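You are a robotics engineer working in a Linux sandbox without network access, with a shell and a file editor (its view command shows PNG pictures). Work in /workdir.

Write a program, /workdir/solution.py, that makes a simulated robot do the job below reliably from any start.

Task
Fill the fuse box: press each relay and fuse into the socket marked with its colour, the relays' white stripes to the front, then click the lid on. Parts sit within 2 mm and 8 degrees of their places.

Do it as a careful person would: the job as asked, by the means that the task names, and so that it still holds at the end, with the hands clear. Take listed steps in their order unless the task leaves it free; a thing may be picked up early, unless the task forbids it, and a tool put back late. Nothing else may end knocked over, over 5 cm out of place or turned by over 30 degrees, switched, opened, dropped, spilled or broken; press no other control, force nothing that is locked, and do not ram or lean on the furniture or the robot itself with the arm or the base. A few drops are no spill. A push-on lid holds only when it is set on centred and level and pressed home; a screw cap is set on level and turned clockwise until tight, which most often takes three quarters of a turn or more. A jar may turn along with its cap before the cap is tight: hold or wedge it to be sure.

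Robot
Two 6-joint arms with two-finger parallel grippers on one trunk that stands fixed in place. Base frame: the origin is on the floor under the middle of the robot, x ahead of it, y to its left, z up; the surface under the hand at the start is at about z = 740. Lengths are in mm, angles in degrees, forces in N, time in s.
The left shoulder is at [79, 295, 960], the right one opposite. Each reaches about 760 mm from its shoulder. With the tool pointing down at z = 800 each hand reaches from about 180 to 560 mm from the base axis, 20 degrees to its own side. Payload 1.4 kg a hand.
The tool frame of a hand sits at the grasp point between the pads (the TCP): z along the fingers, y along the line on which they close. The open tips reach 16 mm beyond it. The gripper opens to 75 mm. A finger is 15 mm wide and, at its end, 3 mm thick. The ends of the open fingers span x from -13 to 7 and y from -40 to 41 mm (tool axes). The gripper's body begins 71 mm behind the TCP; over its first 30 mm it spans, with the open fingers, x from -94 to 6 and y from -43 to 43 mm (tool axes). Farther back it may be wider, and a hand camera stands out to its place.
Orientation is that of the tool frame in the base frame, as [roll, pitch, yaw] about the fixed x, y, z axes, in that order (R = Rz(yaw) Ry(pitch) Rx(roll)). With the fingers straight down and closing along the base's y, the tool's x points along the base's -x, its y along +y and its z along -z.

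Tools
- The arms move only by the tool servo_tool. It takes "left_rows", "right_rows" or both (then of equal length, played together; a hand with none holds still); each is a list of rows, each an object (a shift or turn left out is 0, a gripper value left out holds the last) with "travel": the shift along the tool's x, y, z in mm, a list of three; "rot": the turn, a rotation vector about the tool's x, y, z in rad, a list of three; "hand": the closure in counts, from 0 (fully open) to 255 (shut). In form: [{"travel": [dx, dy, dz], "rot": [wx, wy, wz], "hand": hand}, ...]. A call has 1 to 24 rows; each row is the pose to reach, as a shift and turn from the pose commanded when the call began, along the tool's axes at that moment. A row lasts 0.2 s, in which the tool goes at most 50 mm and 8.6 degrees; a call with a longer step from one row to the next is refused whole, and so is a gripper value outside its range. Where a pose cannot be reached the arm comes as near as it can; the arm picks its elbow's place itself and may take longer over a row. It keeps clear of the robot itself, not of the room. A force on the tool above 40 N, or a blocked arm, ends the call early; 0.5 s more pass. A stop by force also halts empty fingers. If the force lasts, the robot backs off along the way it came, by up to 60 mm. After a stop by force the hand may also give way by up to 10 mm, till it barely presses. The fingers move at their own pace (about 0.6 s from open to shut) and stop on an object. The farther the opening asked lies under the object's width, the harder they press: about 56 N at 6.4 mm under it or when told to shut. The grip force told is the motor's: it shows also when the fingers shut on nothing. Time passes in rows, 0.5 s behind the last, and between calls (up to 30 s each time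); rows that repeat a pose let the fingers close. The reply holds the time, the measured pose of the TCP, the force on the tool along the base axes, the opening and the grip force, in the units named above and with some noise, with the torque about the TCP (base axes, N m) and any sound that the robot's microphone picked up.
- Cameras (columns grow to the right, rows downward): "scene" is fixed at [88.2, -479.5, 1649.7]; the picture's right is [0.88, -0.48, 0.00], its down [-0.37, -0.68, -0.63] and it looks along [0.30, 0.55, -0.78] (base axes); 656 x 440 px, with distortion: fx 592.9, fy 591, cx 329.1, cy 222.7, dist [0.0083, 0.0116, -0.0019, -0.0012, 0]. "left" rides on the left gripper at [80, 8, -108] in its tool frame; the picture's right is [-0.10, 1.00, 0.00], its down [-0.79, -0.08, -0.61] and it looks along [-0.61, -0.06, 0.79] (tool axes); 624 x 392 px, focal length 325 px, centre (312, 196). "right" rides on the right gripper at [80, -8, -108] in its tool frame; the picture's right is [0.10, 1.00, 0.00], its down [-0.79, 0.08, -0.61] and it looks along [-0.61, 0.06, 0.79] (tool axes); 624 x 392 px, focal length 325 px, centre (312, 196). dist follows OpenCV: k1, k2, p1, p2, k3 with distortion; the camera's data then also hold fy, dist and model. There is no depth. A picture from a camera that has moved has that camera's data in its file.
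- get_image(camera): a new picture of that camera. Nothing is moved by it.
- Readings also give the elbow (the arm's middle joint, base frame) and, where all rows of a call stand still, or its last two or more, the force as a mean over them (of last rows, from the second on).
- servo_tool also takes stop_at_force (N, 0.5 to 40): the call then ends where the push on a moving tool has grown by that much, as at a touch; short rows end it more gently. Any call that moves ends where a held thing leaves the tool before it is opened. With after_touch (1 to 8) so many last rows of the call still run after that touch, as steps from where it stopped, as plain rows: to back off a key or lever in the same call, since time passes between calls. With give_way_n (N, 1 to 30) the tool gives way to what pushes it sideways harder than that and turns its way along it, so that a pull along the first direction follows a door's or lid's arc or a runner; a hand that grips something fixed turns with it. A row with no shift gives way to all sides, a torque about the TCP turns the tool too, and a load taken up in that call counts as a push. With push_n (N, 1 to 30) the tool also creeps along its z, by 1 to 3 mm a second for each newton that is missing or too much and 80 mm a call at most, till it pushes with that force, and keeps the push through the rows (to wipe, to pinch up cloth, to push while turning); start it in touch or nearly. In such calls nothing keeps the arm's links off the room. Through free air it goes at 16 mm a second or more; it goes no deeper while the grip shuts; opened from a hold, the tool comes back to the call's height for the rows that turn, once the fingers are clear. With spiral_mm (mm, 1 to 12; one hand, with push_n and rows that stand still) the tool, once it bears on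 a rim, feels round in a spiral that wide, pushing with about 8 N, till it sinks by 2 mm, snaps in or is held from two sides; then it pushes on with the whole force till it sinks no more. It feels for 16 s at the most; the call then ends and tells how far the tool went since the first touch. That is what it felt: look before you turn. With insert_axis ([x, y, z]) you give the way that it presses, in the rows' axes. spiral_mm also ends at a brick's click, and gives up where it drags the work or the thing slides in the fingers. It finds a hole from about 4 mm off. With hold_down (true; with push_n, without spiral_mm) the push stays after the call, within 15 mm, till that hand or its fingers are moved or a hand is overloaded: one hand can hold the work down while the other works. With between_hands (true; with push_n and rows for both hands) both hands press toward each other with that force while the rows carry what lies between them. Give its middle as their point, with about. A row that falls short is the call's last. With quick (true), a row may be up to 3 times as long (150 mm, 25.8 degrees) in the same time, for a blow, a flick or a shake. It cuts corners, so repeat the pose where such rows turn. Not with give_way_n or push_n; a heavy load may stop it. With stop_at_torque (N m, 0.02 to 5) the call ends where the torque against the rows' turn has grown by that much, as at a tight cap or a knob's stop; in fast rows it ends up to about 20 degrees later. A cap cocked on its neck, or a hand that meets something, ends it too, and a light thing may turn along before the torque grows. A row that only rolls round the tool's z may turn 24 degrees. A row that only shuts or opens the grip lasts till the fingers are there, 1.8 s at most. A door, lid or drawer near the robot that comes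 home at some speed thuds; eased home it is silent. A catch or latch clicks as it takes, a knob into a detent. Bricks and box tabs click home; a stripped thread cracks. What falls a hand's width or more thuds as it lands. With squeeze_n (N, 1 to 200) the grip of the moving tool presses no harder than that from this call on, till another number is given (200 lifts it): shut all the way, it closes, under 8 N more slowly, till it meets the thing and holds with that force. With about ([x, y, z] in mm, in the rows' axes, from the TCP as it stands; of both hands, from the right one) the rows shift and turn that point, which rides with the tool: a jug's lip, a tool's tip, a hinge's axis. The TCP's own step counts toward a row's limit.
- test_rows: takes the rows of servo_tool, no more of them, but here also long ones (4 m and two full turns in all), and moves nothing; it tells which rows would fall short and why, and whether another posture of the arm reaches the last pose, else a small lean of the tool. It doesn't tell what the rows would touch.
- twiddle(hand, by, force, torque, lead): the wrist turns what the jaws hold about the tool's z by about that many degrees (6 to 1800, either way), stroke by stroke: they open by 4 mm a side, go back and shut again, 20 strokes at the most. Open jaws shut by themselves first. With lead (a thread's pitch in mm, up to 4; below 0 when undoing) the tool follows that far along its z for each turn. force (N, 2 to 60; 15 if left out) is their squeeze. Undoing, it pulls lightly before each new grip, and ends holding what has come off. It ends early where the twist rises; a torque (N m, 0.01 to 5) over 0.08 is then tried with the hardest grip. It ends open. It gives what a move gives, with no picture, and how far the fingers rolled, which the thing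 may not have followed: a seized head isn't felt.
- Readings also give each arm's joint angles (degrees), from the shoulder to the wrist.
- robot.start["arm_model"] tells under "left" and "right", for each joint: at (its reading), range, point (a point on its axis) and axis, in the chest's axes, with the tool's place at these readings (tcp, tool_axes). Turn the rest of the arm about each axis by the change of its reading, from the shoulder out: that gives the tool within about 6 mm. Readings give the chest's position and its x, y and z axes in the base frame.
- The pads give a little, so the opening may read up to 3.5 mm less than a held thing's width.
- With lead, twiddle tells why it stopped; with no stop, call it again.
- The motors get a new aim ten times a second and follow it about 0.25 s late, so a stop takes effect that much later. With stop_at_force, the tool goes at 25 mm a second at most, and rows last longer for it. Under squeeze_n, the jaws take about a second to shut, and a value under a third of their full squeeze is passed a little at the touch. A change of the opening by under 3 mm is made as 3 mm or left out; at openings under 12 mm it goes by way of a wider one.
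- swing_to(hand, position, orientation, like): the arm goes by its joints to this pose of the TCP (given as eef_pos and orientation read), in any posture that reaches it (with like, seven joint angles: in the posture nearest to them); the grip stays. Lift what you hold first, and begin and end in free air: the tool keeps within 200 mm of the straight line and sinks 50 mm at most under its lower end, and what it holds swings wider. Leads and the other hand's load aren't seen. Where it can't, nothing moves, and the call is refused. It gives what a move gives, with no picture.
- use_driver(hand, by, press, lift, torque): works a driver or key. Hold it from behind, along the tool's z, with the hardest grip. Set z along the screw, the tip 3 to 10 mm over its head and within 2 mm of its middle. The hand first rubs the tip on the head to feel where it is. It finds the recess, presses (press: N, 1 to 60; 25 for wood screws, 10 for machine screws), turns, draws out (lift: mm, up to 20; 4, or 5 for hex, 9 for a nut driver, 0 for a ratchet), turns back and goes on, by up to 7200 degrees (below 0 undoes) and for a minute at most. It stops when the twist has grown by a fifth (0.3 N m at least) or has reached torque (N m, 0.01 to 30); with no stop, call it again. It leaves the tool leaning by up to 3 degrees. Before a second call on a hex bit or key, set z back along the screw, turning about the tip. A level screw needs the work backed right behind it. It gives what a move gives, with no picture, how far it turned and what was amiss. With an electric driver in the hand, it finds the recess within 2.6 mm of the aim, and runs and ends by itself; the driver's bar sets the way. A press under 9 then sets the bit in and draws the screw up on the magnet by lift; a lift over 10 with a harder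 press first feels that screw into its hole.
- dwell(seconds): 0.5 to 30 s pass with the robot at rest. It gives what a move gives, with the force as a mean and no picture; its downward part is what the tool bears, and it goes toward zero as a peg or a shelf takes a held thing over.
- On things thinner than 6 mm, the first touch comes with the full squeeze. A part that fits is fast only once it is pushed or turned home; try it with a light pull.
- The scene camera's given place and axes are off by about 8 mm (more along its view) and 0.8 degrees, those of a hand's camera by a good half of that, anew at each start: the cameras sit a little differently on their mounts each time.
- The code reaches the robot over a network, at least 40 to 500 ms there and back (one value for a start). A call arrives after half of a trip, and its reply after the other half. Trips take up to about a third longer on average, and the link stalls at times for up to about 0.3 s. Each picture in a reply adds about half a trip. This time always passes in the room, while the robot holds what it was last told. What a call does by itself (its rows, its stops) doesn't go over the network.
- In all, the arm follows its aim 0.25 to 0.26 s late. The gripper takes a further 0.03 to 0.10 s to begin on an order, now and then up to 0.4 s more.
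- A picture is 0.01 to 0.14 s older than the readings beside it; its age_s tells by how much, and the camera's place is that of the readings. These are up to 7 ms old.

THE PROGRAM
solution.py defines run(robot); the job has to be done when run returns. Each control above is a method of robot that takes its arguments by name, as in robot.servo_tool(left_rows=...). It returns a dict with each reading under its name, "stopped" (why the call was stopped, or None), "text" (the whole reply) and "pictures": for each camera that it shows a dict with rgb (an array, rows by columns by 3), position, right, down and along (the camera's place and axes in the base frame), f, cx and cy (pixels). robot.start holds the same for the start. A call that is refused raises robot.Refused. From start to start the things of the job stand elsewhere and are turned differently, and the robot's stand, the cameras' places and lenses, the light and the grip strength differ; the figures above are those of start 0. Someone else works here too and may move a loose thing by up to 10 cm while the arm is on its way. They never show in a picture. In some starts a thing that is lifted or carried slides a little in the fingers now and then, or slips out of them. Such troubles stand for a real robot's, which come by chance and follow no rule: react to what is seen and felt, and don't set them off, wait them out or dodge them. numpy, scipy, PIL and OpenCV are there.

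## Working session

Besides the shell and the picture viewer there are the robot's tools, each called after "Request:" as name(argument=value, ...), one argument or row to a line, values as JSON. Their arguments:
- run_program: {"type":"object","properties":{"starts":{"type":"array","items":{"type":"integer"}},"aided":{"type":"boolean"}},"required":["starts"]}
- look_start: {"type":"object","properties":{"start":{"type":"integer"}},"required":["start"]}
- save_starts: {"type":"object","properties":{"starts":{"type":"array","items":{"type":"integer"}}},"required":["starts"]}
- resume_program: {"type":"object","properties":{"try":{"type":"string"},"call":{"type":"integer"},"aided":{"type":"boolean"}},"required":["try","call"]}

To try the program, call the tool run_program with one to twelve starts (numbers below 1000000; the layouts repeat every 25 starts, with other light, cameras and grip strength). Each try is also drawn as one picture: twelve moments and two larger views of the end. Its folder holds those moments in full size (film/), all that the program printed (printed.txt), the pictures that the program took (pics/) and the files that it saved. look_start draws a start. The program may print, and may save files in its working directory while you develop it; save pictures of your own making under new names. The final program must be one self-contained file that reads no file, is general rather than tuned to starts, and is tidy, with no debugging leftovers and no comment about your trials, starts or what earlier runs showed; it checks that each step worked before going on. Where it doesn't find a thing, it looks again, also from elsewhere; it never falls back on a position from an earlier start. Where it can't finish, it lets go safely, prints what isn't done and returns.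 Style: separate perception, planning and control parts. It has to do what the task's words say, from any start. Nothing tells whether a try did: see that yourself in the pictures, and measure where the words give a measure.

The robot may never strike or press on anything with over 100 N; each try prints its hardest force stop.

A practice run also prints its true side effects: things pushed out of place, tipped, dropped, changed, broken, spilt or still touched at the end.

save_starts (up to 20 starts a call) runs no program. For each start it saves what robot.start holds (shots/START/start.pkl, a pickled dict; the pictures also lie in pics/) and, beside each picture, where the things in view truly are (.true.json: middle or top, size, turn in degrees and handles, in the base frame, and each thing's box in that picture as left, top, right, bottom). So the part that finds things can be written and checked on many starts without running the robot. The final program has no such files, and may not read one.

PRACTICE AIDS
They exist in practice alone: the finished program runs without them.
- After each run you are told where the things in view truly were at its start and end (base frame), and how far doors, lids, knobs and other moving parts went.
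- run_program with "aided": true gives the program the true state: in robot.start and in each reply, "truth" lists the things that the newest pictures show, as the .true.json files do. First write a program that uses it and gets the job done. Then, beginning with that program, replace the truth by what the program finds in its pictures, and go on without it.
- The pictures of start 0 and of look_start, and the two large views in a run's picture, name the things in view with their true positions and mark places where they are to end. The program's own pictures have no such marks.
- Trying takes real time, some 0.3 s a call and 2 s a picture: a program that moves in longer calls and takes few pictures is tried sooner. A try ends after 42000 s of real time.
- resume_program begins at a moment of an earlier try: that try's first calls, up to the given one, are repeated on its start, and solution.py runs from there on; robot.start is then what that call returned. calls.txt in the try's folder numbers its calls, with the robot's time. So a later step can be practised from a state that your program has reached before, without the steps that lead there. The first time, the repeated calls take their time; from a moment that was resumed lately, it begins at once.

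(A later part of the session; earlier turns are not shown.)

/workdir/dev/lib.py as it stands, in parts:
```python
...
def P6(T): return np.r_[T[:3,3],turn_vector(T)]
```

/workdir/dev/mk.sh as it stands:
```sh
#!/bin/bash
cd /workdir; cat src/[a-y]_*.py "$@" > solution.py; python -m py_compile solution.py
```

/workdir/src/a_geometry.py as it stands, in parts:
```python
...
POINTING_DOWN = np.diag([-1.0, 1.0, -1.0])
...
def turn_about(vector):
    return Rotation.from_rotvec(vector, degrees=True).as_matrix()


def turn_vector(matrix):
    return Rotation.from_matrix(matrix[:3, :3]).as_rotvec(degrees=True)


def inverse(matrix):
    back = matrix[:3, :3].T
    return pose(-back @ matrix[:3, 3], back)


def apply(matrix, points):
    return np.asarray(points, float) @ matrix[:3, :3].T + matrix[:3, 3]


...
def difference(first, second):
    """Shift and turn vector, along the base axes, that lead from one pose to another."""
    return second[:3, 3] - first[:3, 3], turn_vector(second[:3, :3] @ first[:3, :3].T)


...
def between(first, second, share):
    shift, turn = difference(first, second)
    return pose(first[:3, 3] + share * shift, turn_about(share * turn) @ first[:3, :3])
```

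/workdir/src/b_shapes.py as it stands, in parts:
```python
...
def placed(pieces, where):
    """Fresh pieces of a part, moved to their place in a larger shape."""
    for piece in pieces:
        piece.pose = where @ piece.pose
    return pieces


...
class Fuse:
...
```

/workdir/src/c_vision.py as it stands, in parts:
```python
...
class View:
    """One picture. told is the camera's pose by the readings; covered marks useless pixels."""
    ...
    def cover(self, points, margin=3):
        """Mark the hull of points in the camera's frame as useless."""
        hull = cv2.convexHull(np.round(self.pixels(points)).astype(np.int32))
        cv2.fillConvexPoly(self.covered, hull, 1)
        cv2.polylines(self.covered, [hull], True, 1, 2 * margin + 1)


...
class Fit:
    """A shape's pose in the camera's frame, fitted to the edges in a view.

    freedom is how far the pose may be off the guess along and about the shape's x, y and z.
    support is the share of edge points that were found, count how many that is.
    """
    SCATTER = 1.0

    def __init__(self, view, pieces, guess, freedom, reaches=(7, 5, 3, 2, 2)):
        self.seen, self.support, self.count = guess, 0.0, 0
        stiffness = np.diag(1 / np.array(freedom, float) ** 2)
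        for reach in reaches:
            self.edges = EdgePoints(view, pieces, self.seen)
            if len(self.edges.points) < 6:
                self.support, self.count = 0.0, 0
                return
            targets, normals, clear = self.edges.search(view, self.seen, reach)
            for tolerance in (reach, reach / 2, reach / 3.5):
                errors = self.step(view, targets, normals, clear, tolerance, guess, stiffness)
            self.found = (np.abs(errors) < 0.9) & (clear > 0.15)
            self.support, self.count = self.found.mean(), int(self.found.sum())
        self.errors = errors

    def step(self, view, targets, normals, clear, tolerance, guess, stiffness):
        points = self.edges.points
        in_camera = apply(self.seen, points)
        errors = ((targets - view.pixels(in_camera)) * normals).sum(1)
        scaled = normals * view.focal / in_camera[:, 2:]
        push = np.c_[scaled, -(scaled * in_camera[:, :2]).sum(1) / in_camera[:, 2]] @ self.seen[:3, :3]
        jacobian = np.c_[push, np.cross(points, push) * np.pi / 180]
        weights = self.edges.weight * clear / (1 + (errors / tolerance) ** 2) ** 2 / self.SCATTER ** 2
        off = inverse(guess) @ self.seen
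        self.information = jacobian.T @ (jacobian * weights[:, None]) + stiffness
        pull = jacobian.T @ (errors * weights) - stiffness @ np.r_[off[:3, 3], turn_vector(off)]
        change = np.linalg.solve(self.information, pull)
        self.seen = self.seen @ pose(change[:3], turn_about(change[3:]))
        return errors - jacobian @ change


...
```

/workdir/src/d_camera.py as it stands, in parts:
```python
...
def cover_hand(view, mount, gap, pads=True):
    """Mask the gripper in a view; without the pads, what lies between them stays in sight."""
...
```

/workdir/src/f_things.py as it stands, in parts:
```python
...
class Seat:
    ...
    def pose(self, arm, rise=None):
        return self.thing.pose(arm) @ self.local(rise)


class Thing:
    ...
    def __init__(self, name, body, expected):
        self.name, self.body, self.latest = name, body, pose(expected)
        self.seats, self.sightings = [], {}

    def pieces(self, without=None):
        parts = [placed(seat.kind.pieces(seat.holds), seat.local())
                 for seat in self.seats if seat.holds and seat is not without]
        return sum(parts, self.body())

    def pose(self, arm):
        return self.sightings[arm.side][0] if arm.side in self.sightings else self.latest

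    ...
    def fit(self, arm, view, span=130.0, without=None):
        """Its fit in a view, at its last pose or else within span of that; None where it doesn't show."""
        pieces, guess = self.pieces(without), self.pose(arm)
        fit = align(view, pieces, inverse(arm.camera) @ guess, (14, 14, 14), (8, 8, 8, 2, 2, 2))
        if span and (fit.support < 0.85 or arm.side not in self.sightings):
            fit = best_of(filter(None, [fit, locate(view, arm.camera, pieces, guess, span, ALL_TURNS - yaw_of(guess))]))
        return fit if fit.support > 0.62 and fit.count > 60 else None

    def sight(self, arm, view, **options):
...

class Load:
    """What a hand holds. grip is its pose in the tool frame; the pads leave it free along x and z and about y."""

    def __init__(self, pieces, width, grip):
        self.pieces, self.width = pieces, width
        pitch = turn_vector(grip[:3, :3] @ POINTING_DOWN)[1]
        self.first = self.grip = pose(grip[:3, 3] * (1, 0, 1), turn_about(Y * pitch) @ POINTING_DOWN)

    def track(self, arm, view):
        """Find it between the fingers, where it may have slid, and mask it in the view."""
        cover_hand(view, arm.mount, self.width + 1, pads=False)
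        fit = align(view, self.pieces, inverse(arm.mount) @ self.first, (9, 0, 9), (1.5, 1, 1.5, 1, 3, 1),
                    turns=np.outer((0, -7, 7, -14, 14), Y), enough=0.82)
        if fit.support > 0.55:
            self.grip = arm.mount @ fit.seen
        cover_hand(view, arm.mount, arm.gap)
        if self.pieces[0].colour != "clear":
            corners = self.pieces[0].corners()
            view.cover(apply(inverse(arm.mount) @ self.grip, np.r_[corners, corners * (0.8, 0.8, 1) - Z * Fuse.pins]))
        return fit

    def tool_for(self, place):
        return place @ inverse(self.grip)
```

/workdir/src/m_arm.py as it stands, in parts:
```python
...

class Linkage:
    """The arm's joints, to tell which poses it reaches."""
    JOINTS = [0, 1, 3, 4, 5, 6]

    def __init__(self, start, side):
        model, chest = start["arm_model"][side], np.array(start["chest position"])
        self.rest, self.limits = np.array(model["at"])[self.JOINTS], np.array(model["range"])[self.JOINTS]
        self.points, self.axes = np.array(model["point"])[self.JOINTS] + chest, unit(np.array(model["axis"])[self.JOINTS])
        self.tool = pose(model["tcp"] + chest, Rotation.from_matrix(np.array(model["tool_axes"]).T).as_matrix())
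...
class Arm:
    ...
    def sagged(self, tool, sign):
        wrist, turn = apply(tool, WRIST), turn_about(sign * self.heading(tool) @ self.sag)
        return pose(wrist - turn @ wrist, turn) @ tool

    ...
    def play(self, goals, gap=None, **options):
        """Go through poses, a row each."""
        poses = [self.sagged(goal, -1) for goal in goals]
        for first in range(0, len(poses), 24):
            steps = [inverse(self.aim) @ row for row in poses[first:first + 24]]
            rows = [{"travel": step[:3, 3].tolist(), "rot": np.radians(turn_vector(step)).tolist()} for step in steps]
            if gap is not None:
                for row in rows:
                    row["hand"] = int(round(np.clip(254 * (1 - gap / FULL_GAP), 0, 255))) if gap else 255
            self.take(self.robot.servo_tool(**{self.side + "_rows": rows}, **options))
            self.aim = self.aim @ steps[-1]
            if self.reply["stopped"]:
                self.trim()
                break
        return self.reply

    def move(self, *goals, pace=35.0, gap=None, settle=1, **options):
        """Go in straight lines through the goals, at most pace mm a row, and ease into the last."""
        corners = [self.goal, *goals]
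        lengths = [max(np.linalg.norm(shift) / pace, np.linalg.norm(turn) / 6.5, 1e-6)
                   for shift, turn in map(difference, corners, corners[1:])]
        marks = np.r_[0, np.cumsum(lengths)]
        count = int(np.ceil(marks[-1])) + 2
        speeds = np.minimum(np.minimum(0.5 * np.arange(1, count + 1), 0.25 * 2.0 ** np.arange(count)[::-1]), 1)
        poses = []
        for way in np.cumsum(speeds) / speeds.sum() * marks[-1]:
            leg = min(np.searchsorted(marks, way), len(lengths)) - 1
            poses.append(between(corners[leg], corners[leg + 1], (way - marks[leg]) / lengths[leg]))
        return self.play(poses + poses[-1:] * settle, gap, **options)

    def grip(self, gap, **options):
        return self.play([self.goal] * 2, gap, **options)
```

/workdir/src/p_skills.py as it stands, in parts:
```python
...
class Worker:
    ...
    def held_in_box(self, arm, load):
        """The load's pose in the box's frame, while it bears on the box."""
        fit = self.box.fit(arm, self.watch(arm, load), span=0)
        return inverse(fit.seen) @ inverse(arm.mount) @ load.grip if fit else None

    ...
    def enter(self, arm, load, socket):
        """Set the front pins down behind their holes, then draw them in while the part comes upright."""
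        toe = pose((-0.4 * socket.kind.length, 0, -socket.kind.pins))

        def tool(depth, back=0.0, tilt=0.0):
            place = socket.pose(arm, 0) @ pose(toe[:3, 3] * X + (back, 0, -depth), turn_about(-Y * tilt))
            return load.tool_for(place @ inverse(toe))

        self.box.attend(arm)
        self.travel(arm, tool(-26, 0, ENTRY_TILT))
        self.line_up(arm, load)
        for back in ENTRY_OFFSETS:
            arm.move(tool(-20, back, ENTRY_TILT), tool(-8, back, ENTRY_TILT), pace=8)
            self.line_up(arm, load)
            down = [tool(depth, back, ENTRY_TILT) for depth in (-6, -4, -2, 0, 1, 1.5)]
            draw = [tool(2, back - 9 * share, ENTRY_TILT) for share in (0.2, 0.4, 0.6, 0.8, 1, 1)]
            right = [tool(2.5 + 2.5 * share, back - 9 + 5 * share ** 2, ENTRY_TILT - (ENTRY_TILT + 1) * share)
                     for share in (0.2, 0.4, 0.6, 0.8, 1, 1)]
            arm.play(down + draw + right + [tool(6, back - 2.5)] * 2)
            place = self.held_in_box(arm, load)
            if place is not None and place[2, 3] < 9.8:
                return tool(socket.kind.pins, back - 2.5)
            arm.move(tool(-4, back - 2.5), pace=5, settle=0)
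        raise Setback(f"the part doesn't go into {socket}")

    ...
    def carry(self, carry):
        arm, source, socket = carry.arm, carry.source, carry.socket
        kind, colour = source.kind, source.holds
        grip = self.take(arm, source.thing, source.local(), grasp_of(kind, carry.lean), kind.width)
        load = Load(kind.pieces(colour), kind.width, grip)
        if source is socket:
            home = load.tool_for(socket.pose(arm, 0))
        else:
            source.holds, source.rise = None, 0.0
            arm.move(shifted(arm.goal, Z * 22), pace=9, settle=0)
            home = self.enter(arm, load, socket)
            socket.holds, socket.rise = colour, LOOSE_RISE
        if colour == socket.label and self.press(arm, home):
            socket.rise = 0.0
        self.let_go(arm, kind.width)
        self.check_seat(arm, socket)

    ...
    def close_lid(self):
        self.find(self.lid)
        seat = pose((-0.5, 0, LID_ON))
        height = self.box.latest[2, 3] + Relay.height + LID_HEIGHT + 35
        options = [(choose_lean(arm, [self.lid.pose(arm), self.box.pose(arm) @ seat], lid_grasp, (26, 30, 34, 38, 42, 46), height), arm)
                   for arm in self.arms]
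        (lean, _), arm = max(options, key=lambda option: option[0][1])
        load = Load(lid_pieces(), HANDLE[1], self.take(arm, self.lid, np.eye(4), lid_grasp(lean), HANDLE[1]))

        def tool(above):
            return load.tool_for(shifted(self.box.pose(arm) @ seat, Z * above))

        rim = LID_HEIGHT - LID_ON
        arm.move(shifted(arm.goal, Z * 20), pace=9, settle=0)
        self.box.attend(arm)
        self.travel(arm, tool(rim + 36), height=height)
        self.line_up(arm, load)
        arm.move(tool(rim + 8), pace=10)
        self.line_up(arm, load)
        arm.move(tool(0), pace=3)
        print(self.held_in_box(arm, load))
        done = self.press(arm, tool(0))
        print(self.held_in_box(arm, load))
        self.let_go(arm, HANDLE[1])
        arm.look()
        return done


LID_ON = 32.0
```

View /workdir/view/a.png

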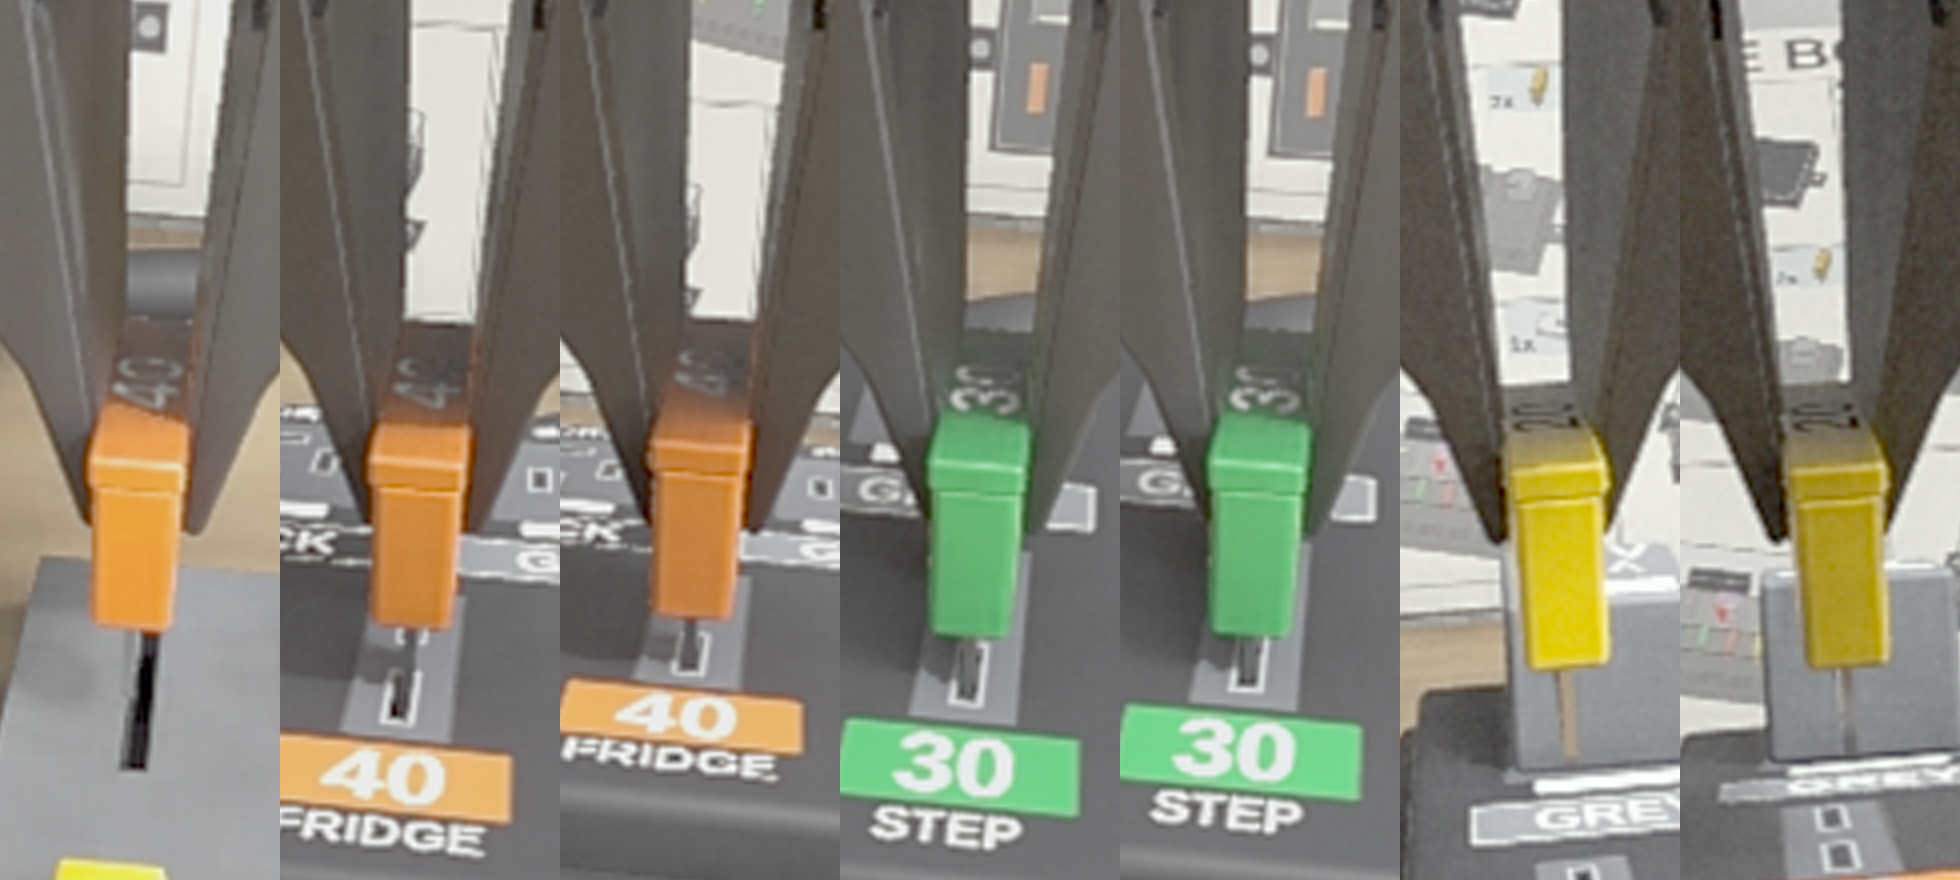

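```bash
cd /workdir && python - <<'EOF'
import re
p='src/c_vision.py'; s=open(p).read()
s=s.replace('''    support is the share of edge points that were found, count how many that is.
    """
    SCATTER = 1.0

    def __init__(self, view, pieces, guess, freedom, reaches=(7, 5, 3, 2, 2)):
        self.seen, self.support, self.count = guess, 0.0, 0
''','''    support is the share of edge points that were found, count how many that is; strain is the squared
    distance from the guess in units of freedom.
    """
    SCATTER = 1.0

    def __init__(self, view, pieces, guess, freedom, reaches=(7, 5, 3, 2, 2), start=np.eye(4)):
        self.seen, self.support, self.count, self.strain = guess @ start, 0.0, 0, 0.0
''')
s=s.replace('''        self.errors = errors

    def step''','''        off = inverse(guess) @ self.seen
        self.strain = np.sum((np.r_[off[:3, 3], turn_vector(off)] / freedom) ** 2)

    def step''')
open(p,'w').write(s)
p='src/f_things.py'; s=open(p).read()
a=s.index('class Load:')
s=s[:a]+'''class Load:
    """What a hand holds. grip is its pose in the tool frame; it may slide along z and turn about y."""
    SLIDES = [pose(Z * slide, turn_about(Y * turn)) for slide in (0, -4, 4, -8, 8, -12) for turn in (0, -7, 7)]

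    def __init__(self, pieces, width, grip):
        pitch = turn_vector(grip[:3, :3] @ POINTING_DOWN)[1]
        self.first = self.grip = pose(grip[:3, 3] * (1, 0, 1), turn_about(Y * pitch) @ POINTING_DOWN)
        self.pivot = pose(inverse(self.first)[:3, 3])
        self.pieces, self.width = placed(pieces, inverse(self.pivot)), width

    def track(self, arm, view):
        """Find it between the fingers and mask it in the view."""
        cover_hand(view, arm.mount, self.width + 1, pads=False)
        guess = inverse(arm.mount) @ self.first @ self.pivot
        fit = max((Fit(view, self.pieces, guess, (1.2, 1, 4, 1, 3.5, 1), (5, 3, 2, 2), slide) for slide in self.SLIDES),
                  key=lambda fit: fit.count * fit.support - fit.strain)
        if fit.support > 0.55:
            self.grip = arm.mount @ fit.seen @ inverse(self.pivot)
        cover_hand(view, arm.mount, arm.gap)
        if self.pieces[0].colour != "clear":
            corners = apply(self.pivot, self.pieces[0].corners())
            view.cover(apply(inverse(arm.mount) @ self.grip, np.r_[corners, corners * (0.8, 0.8, 1) - Z * Fuse.pins]))
        return fit

    def tool_for(self, place):
        return place @ inverse(self.grip)

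'''
open(p,'w').write(s)
EOF
cat > dev/t25.py <<'EOF'
exec(open('/workdir/dev/t23.py').read().split('class A')[0])
class A: pass
rng=np.random.default_rng(0); ims=[]
for e,side,kind,col,G,mount in cases:
    v=View(e['r']['pictures'][side],B[side]); a=A(); a.mount=mount; a.gap=kind.width-1
    l=Load(kind.pieces(col,True),kind.width,G); t0=time.time(); f=l.track(a,v); t0=time.time()-t0; ref=l.grip; errs=[]
    for k in range(8):
        d=rng.normal(0,1,3)*(1,0,3.5); d[1]=rng.uniform(-4,9); l=Load(kind.pieces(col,True),kind.width,ref@pose((d[0],0,d[1]+20),turn_about(Y*d[2]))@pose((0,0,-20))); g=l.track(a,v)
        toe=pose((-12,0,-12)); errs.append(P6(inverse(ref@toe)@l.grip@toe)[[0,2,4]])
    errs=np.array(errs)
    print(e['n'],kind.name,col,P6(inverse(G)@ref),'%.2f'%f.support,f.count,'%.2fs'%t0,'rms',np.sqrt((errs**2).mean(0)),'max',np.abs(errs).max(0))
EOF
python dev/t25.py
```

```text
12 fuse orange [ 1.47 -0.16  0.55  0.04 -2.78 -0.19] 0.98 55 0.14s rms [1.4  1.21 1.49] max [2.57 2.63 2.19]
22 fuse orange [ 0.59 -0.28  0.75 -0.24  0.01 -0.04] 0.96 54 0.14s rms [1.16 0.75 1.2 ] max [2.13 1.4  2.38]
33 fuse orange [ 0.47 -0.28  0.95 -0.21 -0.23 -0.07] 0.96 54 0.14s rms [0.96 0.6  0.8 ] max [1.51 1.05 2.14]
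44 fuse orange [ 0.6  -0.23  0.72 -0.19  0.22  0.08] 0.98 55 0.14s rms [1.45 0.92 1.52] max [2.4  1.56 2.38]
55 fuse orange [ 0.45 -0.29  0.84 -0.3   0.22 -0.03] 0.98 55 0.14s rms [1.64 1.05 1.54] max [3.58 2.28 2.71]
66 fuse orange [ 0.49 -0.29  0.85 -0.31  0.21 -0.01] 0.96 54 0.14s rms [1.36 0.88 1.2 ] max [2.95 1.86 2.57]
77 fuse orange [ 0.13 -0.27  1.63 -0.14  2.5   0.13] 0.89 47 0.14s rms [1.21 0.7  0.94] max [2.37 1.45 2.26]
88 fuse orange [ 0.18 -0.27  1.76 -0.11  2.22  0.16] 0.94 49 0.14s rms [1.79 1.08 1.44] max [2.9  1.77 2.6 ]
99 fuse orange [ 0.16 -0.28  1.65  0.05  2.48  0.05] 0.88 45 0.14s rms [2.79 0.8  3.29] max [7.59 1.52 9.06]
110 fuse orange [ 0.13 -0.36  1.79  0.03  2.28 -0.15] 0.92 47 0.14s rms [1.48 0.81 0.87] max [2.66 1.59 2.17]
121 fuse orange [ 0.11 -0.29  1.68  0.13  2.62 -0.06] 0.88 46 0.14s rms [2.23 1.46 2.26] max [4.44 3.17 5.52]
18 fuse green [ 0.38 -0.21  0.08 -0.12 -0.16  0.09] 0.88 49 0.14s rms [0.77 0.46 0.24] max [1.29 0.74 0.34]
31 fuse green [ 0.54 -0.22  0.01 -0.18 -0.08  0.31] 0.95 53 0.14s rms [0.91 0.57 0.96] max [1.46 0.93 1.93]
43 fuse green [ 0.37 -0.19  0.11 -0.01 -0.02  0.11] 0.89 50 0.14s rms [0.82 0.51 0.65] max [1.41 0.84 1.74]
56 fuse green [ 0.54 -0.24  0.   -0.24 -0.02  0.36] 0.95 53 0.14s rms [1.13 0.7  1.  ] max [2.09 1.27 1.95]
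27 relay grey [ 1.56  0.24 -0.86  0.23 -1.75 -0.17] 0.95 102 0.13s rms [1.38 0.84 1.69] max [3.46 2.14 4.77]
29 relay grey [ 0.37  0.2  -0.45  0.18 -1.27 -0.13] 0.93 100 0.13s rms [0.49 0.22 0.14] max [0.94 0.42 0.28]
31 relay grey [ 0.61  0.19  0.06  0.13 -2.83  0.12] 0.95 104 0.13s rms [0.14 0.08 0.03] max [0.22 0.13 0.08]
46 relay black [-0.28  0.21  0.49  0.31  0.39 -0.21] 0.98 108 0.13s rms [0.09 0.06 0.04] max [0.15 0.09 0.07]
48 relay black [-0.25  0.22  0.49  0.28  0.34 -0.11] 0.97 106 0.13s rms [0.19 0.11 0.03] max [0.37 0.21 0.06]
50 relay black [-0.38  0.32  0.78  0.39 -0.02 -0.19] 0.91 102 0.13s rms [0.25 0.15 0.06] max [0.43 0.26 0.14]
65 relay purple [ 0.2   0.08  0.63  0.91  0.5  -0.23] 0.82 93 0.13s rms [0.15 0.15 0.14] max [0.22 0.28 0.34]
67 relay purple [ 0.51 -0.07  0.24  0.67  0.78 -0.26] 0.84 97 0.13s rms [0.25 0.22 0.13] max [0.4  0.36 0.25]
69 relay purple [ 0.34 -0.15  0.41  0.55  0.68 -0.38] 0.94 109 0.13s rms [0.13 0.1  0.05] max [0.29 0.21 0.09]
84 relay black [ 0.5   0.2   1.23  0.24 -0.27 -0.2 ] 1.00 114 0.13s rms [0.13 0.09 0.04] max [0.19 0.16 0.07]
86 relay black [ 0.44  0.18  1.21  0.19 -0.14 -0.18] 0.96 110 0.13s rms [0.11 0.08 0.03] max [0.21 0.15 0.06]
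88 relay black [ 0.25  0.31  1.42  0.36 -0.32 -0.27] 0.90 103 0.13s rms [0.27 0.18 0.04] max [0.59 0.4  0.08]
103 relay grey [-0.14  0.23  0.2   0.27 -1.14 -0.09] 0.98 110 0.13s rms [0.1  0.08 0.02] max [0.19 0.14 0.03]
105 relay grey [ 0.79  0.09 -0.24  0.08 -1.55 -0.04] 0.96 109 0.12s rms [0.14 0.1  0.05] max [0.28 0.22 0.1 ]
107 relay grey [ 0.34  0.21  0.01  0.23 -1.45 -0.13] 0.96 109 0.12s rms [0.15 0.1  0.07] max [0.26 0.15 0.1 ]
110 relay grey [ 0.19  0.19  0.03  0.22 -1.23 -0.21] 0.96 107 0.13s rms [0.84 0.53 0.2 ] max [2.3  1.45 0.55]
112 relay grey [ 0.61  0.12 -0.12  0.08 -1.52 -0.06] 0.94 107 0.13s rms [0.52 0.35 0.11] max [1.03 0.66 0.27]
129 fuse yellow [ 0.68 -0.4  -0.52 -0.81  0.45 -1.31] 0.95 60 0.13s rms [2.19 1.25 2.55] max [5.08 3.31 7.18]
131 fuse yellow [ 0.39 -0.1  -0.42 -0.66  0.35 -0.1 ] 0.88 52 0.14s rms [1.87 0.69 0.83] max [3.26 1.1  1.72]
```

```bash
cd /workdir && python - <<'EOF'
p='src/m_arm.py'; s=open(p).read()
s=s.replace('''        """Go through poses, a row each."""
        poses = [self.sagged(goal, -1) for goal in goals]
''','''        """Go through poses, a row each, or more where one would be too long."""
        corners, poses = [self.aim] + [self.sagged(goal, -1) for goal in goals], []
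        for last, corner in zip(corners, corners[1:]):
            count = int(rows_between(last, corner, 48, 8.2)) + 1
            poses += [between(last, corner, (row + 1) / count) for row in range(count)]
''')
s=s.replace('''        lengths = [max(np.linalg.norm(shift) / pace, np.linalg.norm(turn) / 6.5, 1e-6)
                   for shift, turn in map(difference, corners, corners[1:])]
''','''        lengths = [rows_between(last, corner, pace, 6.5) for last, corner in zip(corners, corners[1:])]
''')
s=s.replace('''class Linkage:''','''def rows_between(first, second, pace, turn_pace):
    shift, turn = difference(first, second)
    return max(np.linalg.norm(shift) / pace, np.linalg.norm(turn) / turn_pace, 1e-6)


class Linkage:''')
open(p,'w').write(s)
p='src/p_skills.py'; s=open(p).read()
s=s.replace("Load(kind.pieces(colour), kind.width, grip)","Load(kind.pieces(colour, close=True), kind.width, grip)")
open(p,'w').write(s)
p='src/f_things.py'; s=open(p).read()
s=s.replace('''        return fit if fit.support > 0.62 and fit.count > 60 else None
''','''        place = arm.camera @ fit.seen
        plausible = abs(place[2, 3] - self.height) < 30 and place[2, 2] > np.cos(np.radians(9))
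        return fit if plausible and fit.support > 0.65 and fit.count > 60 else None
''')
s=s.replace("self.name, self.body, self.latest = name, body, pose(expected)","self.name, self.body, self.latest, self.height = name, body, pose(expected), expected[2]")
open(p,'w').write(s)
EOF
dev/mk.sh dev/dbg.py
```

```text
(no output)
```

Request:
run_program(
  starts=[0],
  aided=false,
)

```text
start 0: the program ran to its end; ended at 770 s after 388 calls; force stops 0; side effects: none; picture: runs/015_start0/film.png
truly, at the start (base frame, mm): grey relay middle [420.0, 422.0, 767.0], turned -66.0 degrees; black relay middle [444.0, 369.0, 767.0], turned -66.0 degrees; purple relay middle [461.0, 472.0, 767.0], turned -66.0 degrees; black relay middle [485.0, 419.0, 767.0], turned -66.0 degrees; grey relay middle [397.0, 475.0, 767.0], turned -66.0 degrees; orange fuse middle [537.0, -113.0, 765.0], turned -89.0 degrees; yellow fuse middle [479.0, -114.0, 765.0], turned -89.0 degrees; blue fuse middle [538.0, -251.0, 765.0], turned -89.0 degrees; green fuse middle [480.0, -206.0, 765.0], turned -89.0 degrees; red fuse middle [538.0, -205.0, 765.0], turned -89.0 degrees; yellow fuse middle [479.0, -160.0, 765.0], turned -89.0 degrees; orange fuse middle [537.0, -159.0, 765.0], turned -89.0 degrees; green fuse middle [480.0, -252.0, 765.0], turned -89.0 degrees; fuse box lid middle [620.0, 428.0, 773.0], turned -93.0 degrees; relay holder middle [447.0, 434.0, 750.0], turned -66.0 degrees; scrap tray middle [405.0, -670.0, 754.0], turned -90.0 degrees
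truly, at the end (base frame, mm): grey relay middle [552.0, 220.0, 783.0], turned -90.0 degrees; black relay middle [552.0, 70.0, 783.0], turned -90.0 degrees; purple relay middle [552.0, 120.0, 783.0], turned -90.0 degrees; black relay middle [552.0, 170.0, 784.0], turned -90.0 degrees; grey relay middle [552.0, 20.0, 784.0], turned -90.0 degrees; orange fuse middle [498.0, 226.0, 781.0], turned -90.0 degrees; yellow fuse middle [498.0, 196.0, 781.0], turned -90.0 degrees; blue fuse middle [499.0, 165.0, 781.0], turned -90.0 degrees; green fuse middle [498.0, 13.0, 781.0], turned -90.0 degrees; red fuse middle [498.0, 105.0, 781.0], turned -90.0 degrees; yellow fuse middle [498.0, 74.0, 781.0], turned -90.0 degrees; orange fuse middle [498.0, 44.0, 781.0], turned -90.0 degrees; green fuse middle [498.0, 135.0, 781.0], turned -90.0 degrees; fuse box lid middle [520.0, 120.0, 801.0], turned -90.0 degrees; relay holder middle [447.0, 434.0, 750.0], turned -66.0 degrees; fuse holder middle [508.0, -182.0, 750.0], turned -89.0 degrees
 [ 504.92 -177.87  761.51   -0.     -0.     -1.75] sup 0.99 143 sag [0.13 1.49]
[348 685s]   see fuse holder right [ 502.73 -176.75  761.42   -0.     -0.     -1.56] sup 0.98 174 sag [0.3  1.86]
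[350 689s]   took [ 0.79 -1.28 -1.33 -0.05 -0.14 -0.1 ] gap 7.8
[354 696s]   held [ 0.65 -0.02  0.28  0.3  -0.48  0.35] sup 0.82 45
[354 696s]   see fuse box right [515.89 119.92 780.24  -0.    -0.    -2.61] sup 0.88 972 sag [0.22 2.82]
[356 699s]   held [ 0.62 -0.32  0.31 -0.09 -0.45 -0.27] sup 0.94 50
[356 699s]   see fuse box right [516.27 119.79 780.14   0.     0.    -2.73] sup 0.86 899 sag [0.21 2.85]
[358 705s]   held [ 0.35 -0.26  0.46  0.03 -0.49 -0.33] sup 0.89 47
[358 705s]   inbox [-21.83 -76.44   8.86   0.84   0.01  -0.4 ] F [-4.6 -4.8  2.3] lead [-0.42 -0.05 -2.02]
[360 711s] REPLY ['heard: snap']
[361 712s]   pressed True [(355, 0.4), (357, 2.3), (359, 16.7), (360, 16.5), (361, -0.7)]
[364 716s]   see fuse box right [516.37 120.87 781.28  -0.    -0.    -2.6 ] sup 0.86 1030 sag [0.42 2.65]
[364 716s]   seat fuse socket 7 (orange) orange rise 0.0
[367 725s]   see lid left [612.25 421.49 787.61   0.     0.    -5.15] sup 0.87 236 sag [-0.91  3.72]
[369 728s]   see lid left [609.73 423.72 788.93   0.     0.    -4.38] sup 0.93 231 sag [-1.61  4.24]
[371 731s]   see lid left [610.57 427.23 788.86  -0.    -0.    -4.96] sup 0.89 221 sag [-1.27  3.96]
[373 736s]   took [ 0.85 -0.54  1.22 -0.16 -0.17 -0.53] gap 67.6
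[376 741s]   held [-0.63 -0.38  0.83  0.42  0.48  0.1 ] sup 0.87 188
[376 741s]   see fuse box left [509.05 114.06 781.19   0.    -0.    -1.39] sup 0.78 804 sag [-0.96  3.55]
[378 747s]   held [-0.64 -0.32  0.84  0.42  0.51  0.12] sup 0.82 178
[378 747s]   see fuse box left [511.18 114.21 781.75   0.    -0.    -1.22] sup 0.76 1001 sag [-0.92  3.12]
[380 754s]   held [-0.74 -0.38  0.83  0.41  0.61  0.08] sup 0.80 173
[380 754s]   inbox [-0.26 -0.58 36.88  0.1   0.1   0.05] F [-7.8  2.9  7.4] lead [-0.27 -0.45 -3.19]
[[ 1.   -0.    0.   -0.26]
 [ 0.    1.   -0.   -0.58]
 [-0.    0.    1.   36.88]
 [ 0.    0.    0.    1.  ]]
[381 758s] REPLY ['heard: snap']
[382 759s]   pressed True [(375, -0.9), (377, -0.4), (379, 7.4), (381, 23.1), (382, 6.3)]
[383 759s]   held [-0.86 -0.23  0.89  0.38  0.68  0.03] sup 0.81 176
[383 759s]   inbox [-1.   -0.38 35.85  0.1   0.16  0.02] F [-3.8  1.5  6.3] lead [ 0.19 -0.4  -2.28]
[[ 1.   -0.    0.   -1.  ]
 [ 0.    1.   -0.   -0.38]
 [-0.    0.    1.   35.85]
 [ 0.    0.    0.    1.  ]]
[388 770s] END cpu 52 pictures 127
```

View /workdir/runs/015_start0/film.png

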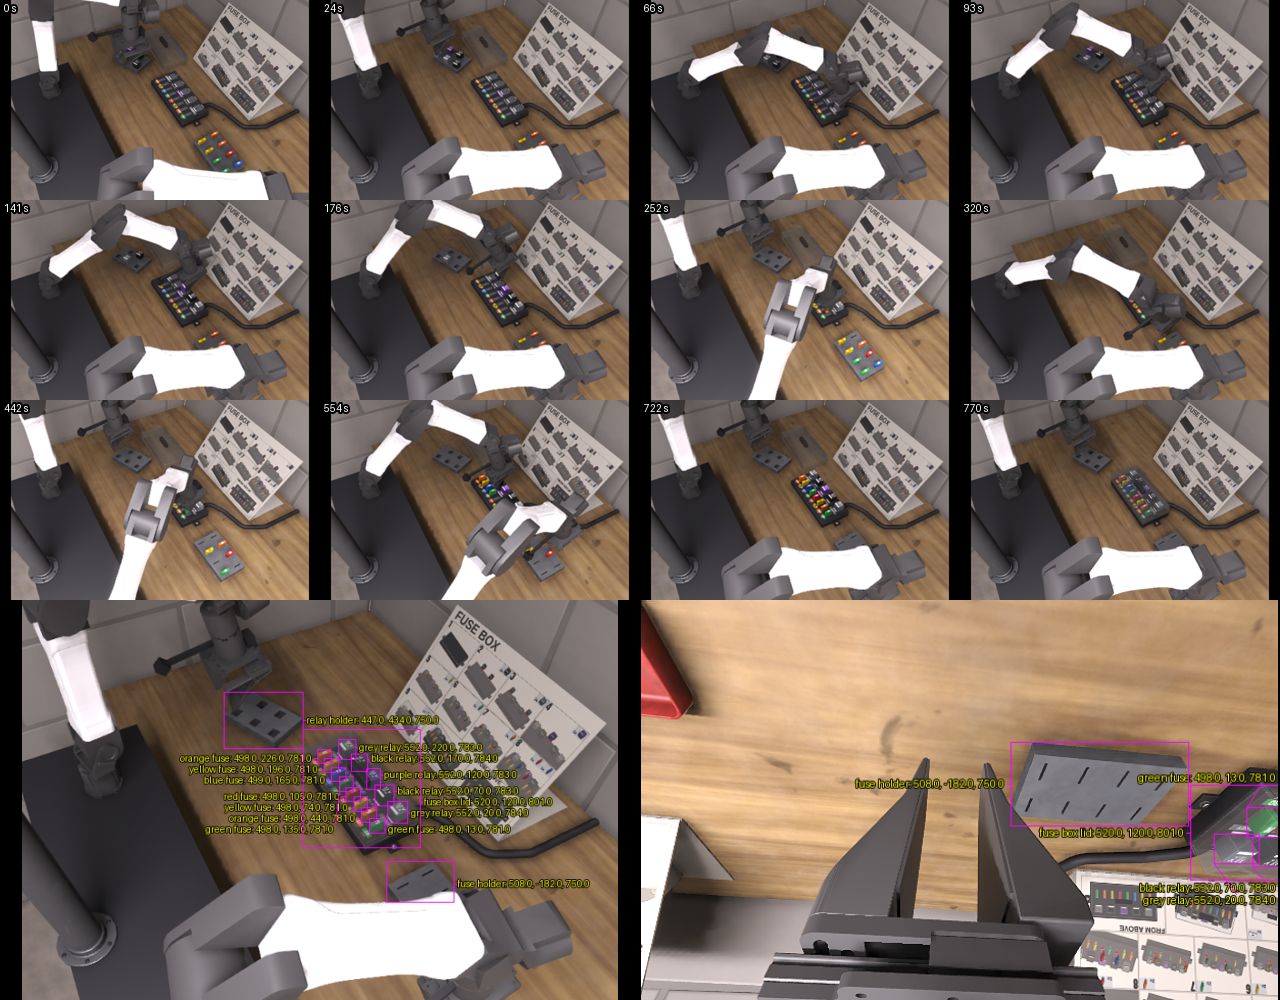

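```bash
cd /workdir; grep -E "CARRY|inbox|pressed|seat|took|SURVEY" runs/015*/printed.txt | cut -c1-170 | tail -n +26
```

```text
[115 226s]   pressed True [(109, 1.5), (111, 3.5), (113, 17.3), (114, 22.0), (115, -0.5)]
[118 230s]   seat relay socket 1 (grey) grey rise 0.0
[118 230s] CARRY right orange from fuse holder (29, 69) to fuse socket 8 (green) lean 24 room 37
[125 244s]   took [ 0.77  0.29 -0.11  0.09 -0.03  0.06] gap 7.8
[132 258s]   inbox [ -22.31 -106.9     7.82    0.33   -0.14   -0.46] F [3.6 3.3 5.5] lead [-0.04 -0.37 -0.91]
[135 262s]   seat fuse socket 8 (green) orange rise 8.2
[135 262s] CARRY left orange from fuse box (-22.55, -106.68) to fuse socket 1 (orange) lean 20 room 39
[142 278s]   took [-0.67  0.51 -1.12 -0.25  0.14 -0.18] gap 7.8
[149 292s]   inbox [-23.63 106.55  11.52   0.78   0.21  -0.47] F [ 1.7 -1.4 10.2] lead [ 0.39 -0.48 -3.6 ]
[154 302s]   inbox [-21.57 106.2    8.74   0.86  -2.23  -0.36] F [-1.7  0.   4.6] lead [-0.49 -0.54 -1.77]
[156 307s]   pressed True [(150, -2.5), (151, 1.3), (153, 4.6), (155, 16.6), (156, -2.3)]
[159 311s]   seat fuse socket 1 (orange) orange rise 0.0
[159 311s] CARRY left yellow from fuse holder (-29, 69) to fuse socket 2 (yellow) lean 36 room 44
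[167 327s]   took [-0.08  0.49 -0.48  0.14  0.07  0.03] gap 7.8
[174 341s]   inbox [-20.7   75.25   8.08   0.57  -0.45  -0.56] F [ 0.7 -1.1  3.1] lead [-2.39  0.23 -1.7 ]
[176 346s]   pressed True [(169, 0.9), (171, 2.6), (173, 3.1), (175, 21.5), (176, -2.1)]
[179 350s]   seat fuse socket 2 (yellow) yellow rise 0.0
[179 350s] CARRY right blue from fuse holder (29, -69) to fuse socket 8 (green) lean 28 room 43
[185 360s]   took [-1.02  0.23 -1.3   0.19  0.27  0.05] gap 7.8
[193 377s]   inbox [ -21.8  -106.9     8.64    0.33    0.1    -0.42] F [-2.7 -2.7  3.8] lead [-0.68 -0.22 -1.56]
[196 382s]   seat fuse socket 8 (green) blue rise 8.5
[196 382s] CARRY left blue from fuse box (-22.55, -106.68) to fuse socket 3 (blue) lean 20 room 37
[203 398s]   took [-0.18 -0.94 -0.89 -0.32 -0.12 -0.09] gap 7.8
[210 412s]   inbox [-20.84  44.81   6.83   0.77  -1.01  -1.3 ] F [ 5.3 -1.6  5.2] lead [-1.58  0.72  0.09]
[212 416s]   pressed True [(205, 1.7), (207, 2.3), (209, 5.2), (211, 17.4), (212, 1.5)]
[215 420s]   seat fuse socket 3 (blue) blue rise 0.0
[215 420s] CARRY right green from fuse holder (-29, -23) to fuse socket 8 (green) lean 24 room 36
[221 430s]   took [-0.7   0.14 -0.14  0.06  0.1   0.29] gap 7.8
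[229 447s]   inbox [ -21.8  -106.99    7.88    0.76   -0.01   -0.51] F [-7.5 -6.3 -0.7] lead [-0.2  -0.73 -0.87]
[232 454s]   pressed True [(226, -0.1), (228, -0.7), (230, 17.3), (231, 19.4), (232, -0.9)]
[235 458s]   seat fuse socket 8 (green) green rise 0.0
[235 458s] CARRY right green from fuse holder (-29, -69) to fuse socket 7 (orange) lean 28 room 36
[241 469s]   took [ 0.79 -0.22 -1.12  0.01 -0.01 -0.18] gap 7.8
[249 485s]   inbox [-21.33 -76.39   8.1    0.68  -0.1   -0.36] F [3.3 2.8 5. ] lead [-0.76  0.27 -1.57]
[252 490s]   seat fuse socket 7 (orange) green rise 8.8
[252 490s] CARRY left green from fuse box (-22.55, -76.2) to fuse socket 4 (green) lean 20 room 42
[259 506s]   took [-0.09  0.8   0.48 -0.16  0.12  0.24] gap 7.8
[266 518s]   inbox [-24.47  13.57  11.04   0.92   0.38  -1.03] F [ 1.1 -1.5  8. ] lead [ 0.75 -0.71 -3.39]
[271 529s]   inbox [-24.34  14.7   10.54   0.58   0.12  -1.12] F [ 1.3 -1.3  9.6] lead [ 0.49 -1.09 -2.58]
[276 539s]   inbox [-19.91  14.34   7.01   0.65  -1.81   0.04] F [ 2.8 -2.4  4.2] lead [-0.82 -0.95 -0.71]
[279 546s]   pressed True [(272, -1.1), (273, 1.4), (275, 4.2), (277, 20.4), (278, 22.6), (279, -2.2)]
[282 550s]   seat fuse socket 4 (green) green rise 0.0
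[282 550s] CARRY right red from fuse holder (29, -23) to fuse socket 7 (orange) lean 28 room 37
[288 561s]   took [-0.8  -0.26  1.11 -0.16  0.44  0.06] gap 7.8
[296 581s]   inbox [-21.58 -76.43   7.93   0.91  -0.15  -0.73] F [-4.  -2.9  4.2] lead [-0.06 -0.33 -1.31]
[299 587s]   seat fuse socket 7 (orange) red rise 8.6
[299 587s] CARRY left red from fuse box (-22.55, -76.2) to fuse socket 5 (red) lean 20 room 42
[306 603s]   took [-0.57  1.47 -0.09 -0.2  -0.28  0.02] gap 7.8
[313 616s]   inbox [-23.64 -14.38  11.5    0.92   0.46  -0.91] F [ 1.1 -1.9 10.2] lead [ 0.57 -1.51 -3.69]
[318 627s]   inbox [-21.88 -16.25   7.74   1.3   -0.19  -1.27] F [ 3.7 -3.   5.7] lead [-0.94  0.11 -0.88]
[321 634s]   pressed True [(314, -1.0), (315, 0.6), (317, 5.7), (319, 19.3), (320, 22.0), (321, -3.2)]
[324 637s]   seat fuse socket 5 (red) red rise 0.0
[324 637s] CARRY right yellow from fuse holder (-29, 23) to fuse socket 6 (yellow) lean 36 room 44
[331 652s]   took [ 0.21  1.4   0.03  0.07 -0.23  0.34] gap 7.8
[339 669s]   inbox [-21.1  -45.87   6.63   0.63  -0.86  -0.13] F [3.4 3.  2.8] lead [-0.95  0.65 -0.34]
[341 674s]   pressed True [(334, 1.2), (336, 1.0), (338, 2.8), (340, 13.5), (341, -0.9)]
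[344 678s]   seat fuse socket 6 (yellow) yellow rise 0.0
[344 678s] CARRY right orange from fuse holder (29, 23) to fuse socket 7 (orange) lean 28 room 38
[350 689s]   took [ 0.79 -1.28 -1.33 -0.05 -0.14 -0.1 ] gap 7.8
[358 705s]   inbox [-21.83 -76.44   8.86   0.84   0.01  -0.4 ] F [-4.6 -4.8  2.3] lead [-0.42 -0.05 -2.02]
[361 712s]   pressed True [(355, 0.4), (357, 2.3), (359, 16.7), (360, 16.5), (361, -0.7)]
[364 716s]   seat fuse socket 7 (orange) orange rise 0.0
[373 736s]   took [ 0.85 -0.54  1.22 -0.16 -0.17 -0.53] gap 67.6
[380 754s]   inbox [-0.26 -0.58 36.88  0.1   0.1   0.05] F [-7.8  2.9  7.4] lead [-0.27 -0.45 -3.19]
[382 759s]   pressed True [(375, -0.9), (377, -0.4), (379, 7.4), (381, 23.1), (382, 6.3)]
[383 759s]   inbox [-1.   -0.38 35.85  0.1   0.16  0.02] F [-3.8  1.5  6.3] lead [ 0.19 -0.4  -2.28]
```

```bash
cd /workdir && mkdir -p keep && cp -r src keep/src015 && python - <<'EOF'
p='src/p_skills.py'; s=open(p).read()
s=s.replace("LID_ON = 32.0","LID_ON = 35.8").replace("seat = pose((-0.5, 0, LID_ON))","seat = pose((-1, 0, LID_ON))")
s=s.replace("        print(self.held_in_box(arm, load))\n","        self.held_in_box(arm, load)\n")
open(p,'w').write(s)
EOF
dev/mk.sh dev/dbg.py
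```

```text
(no output)
```

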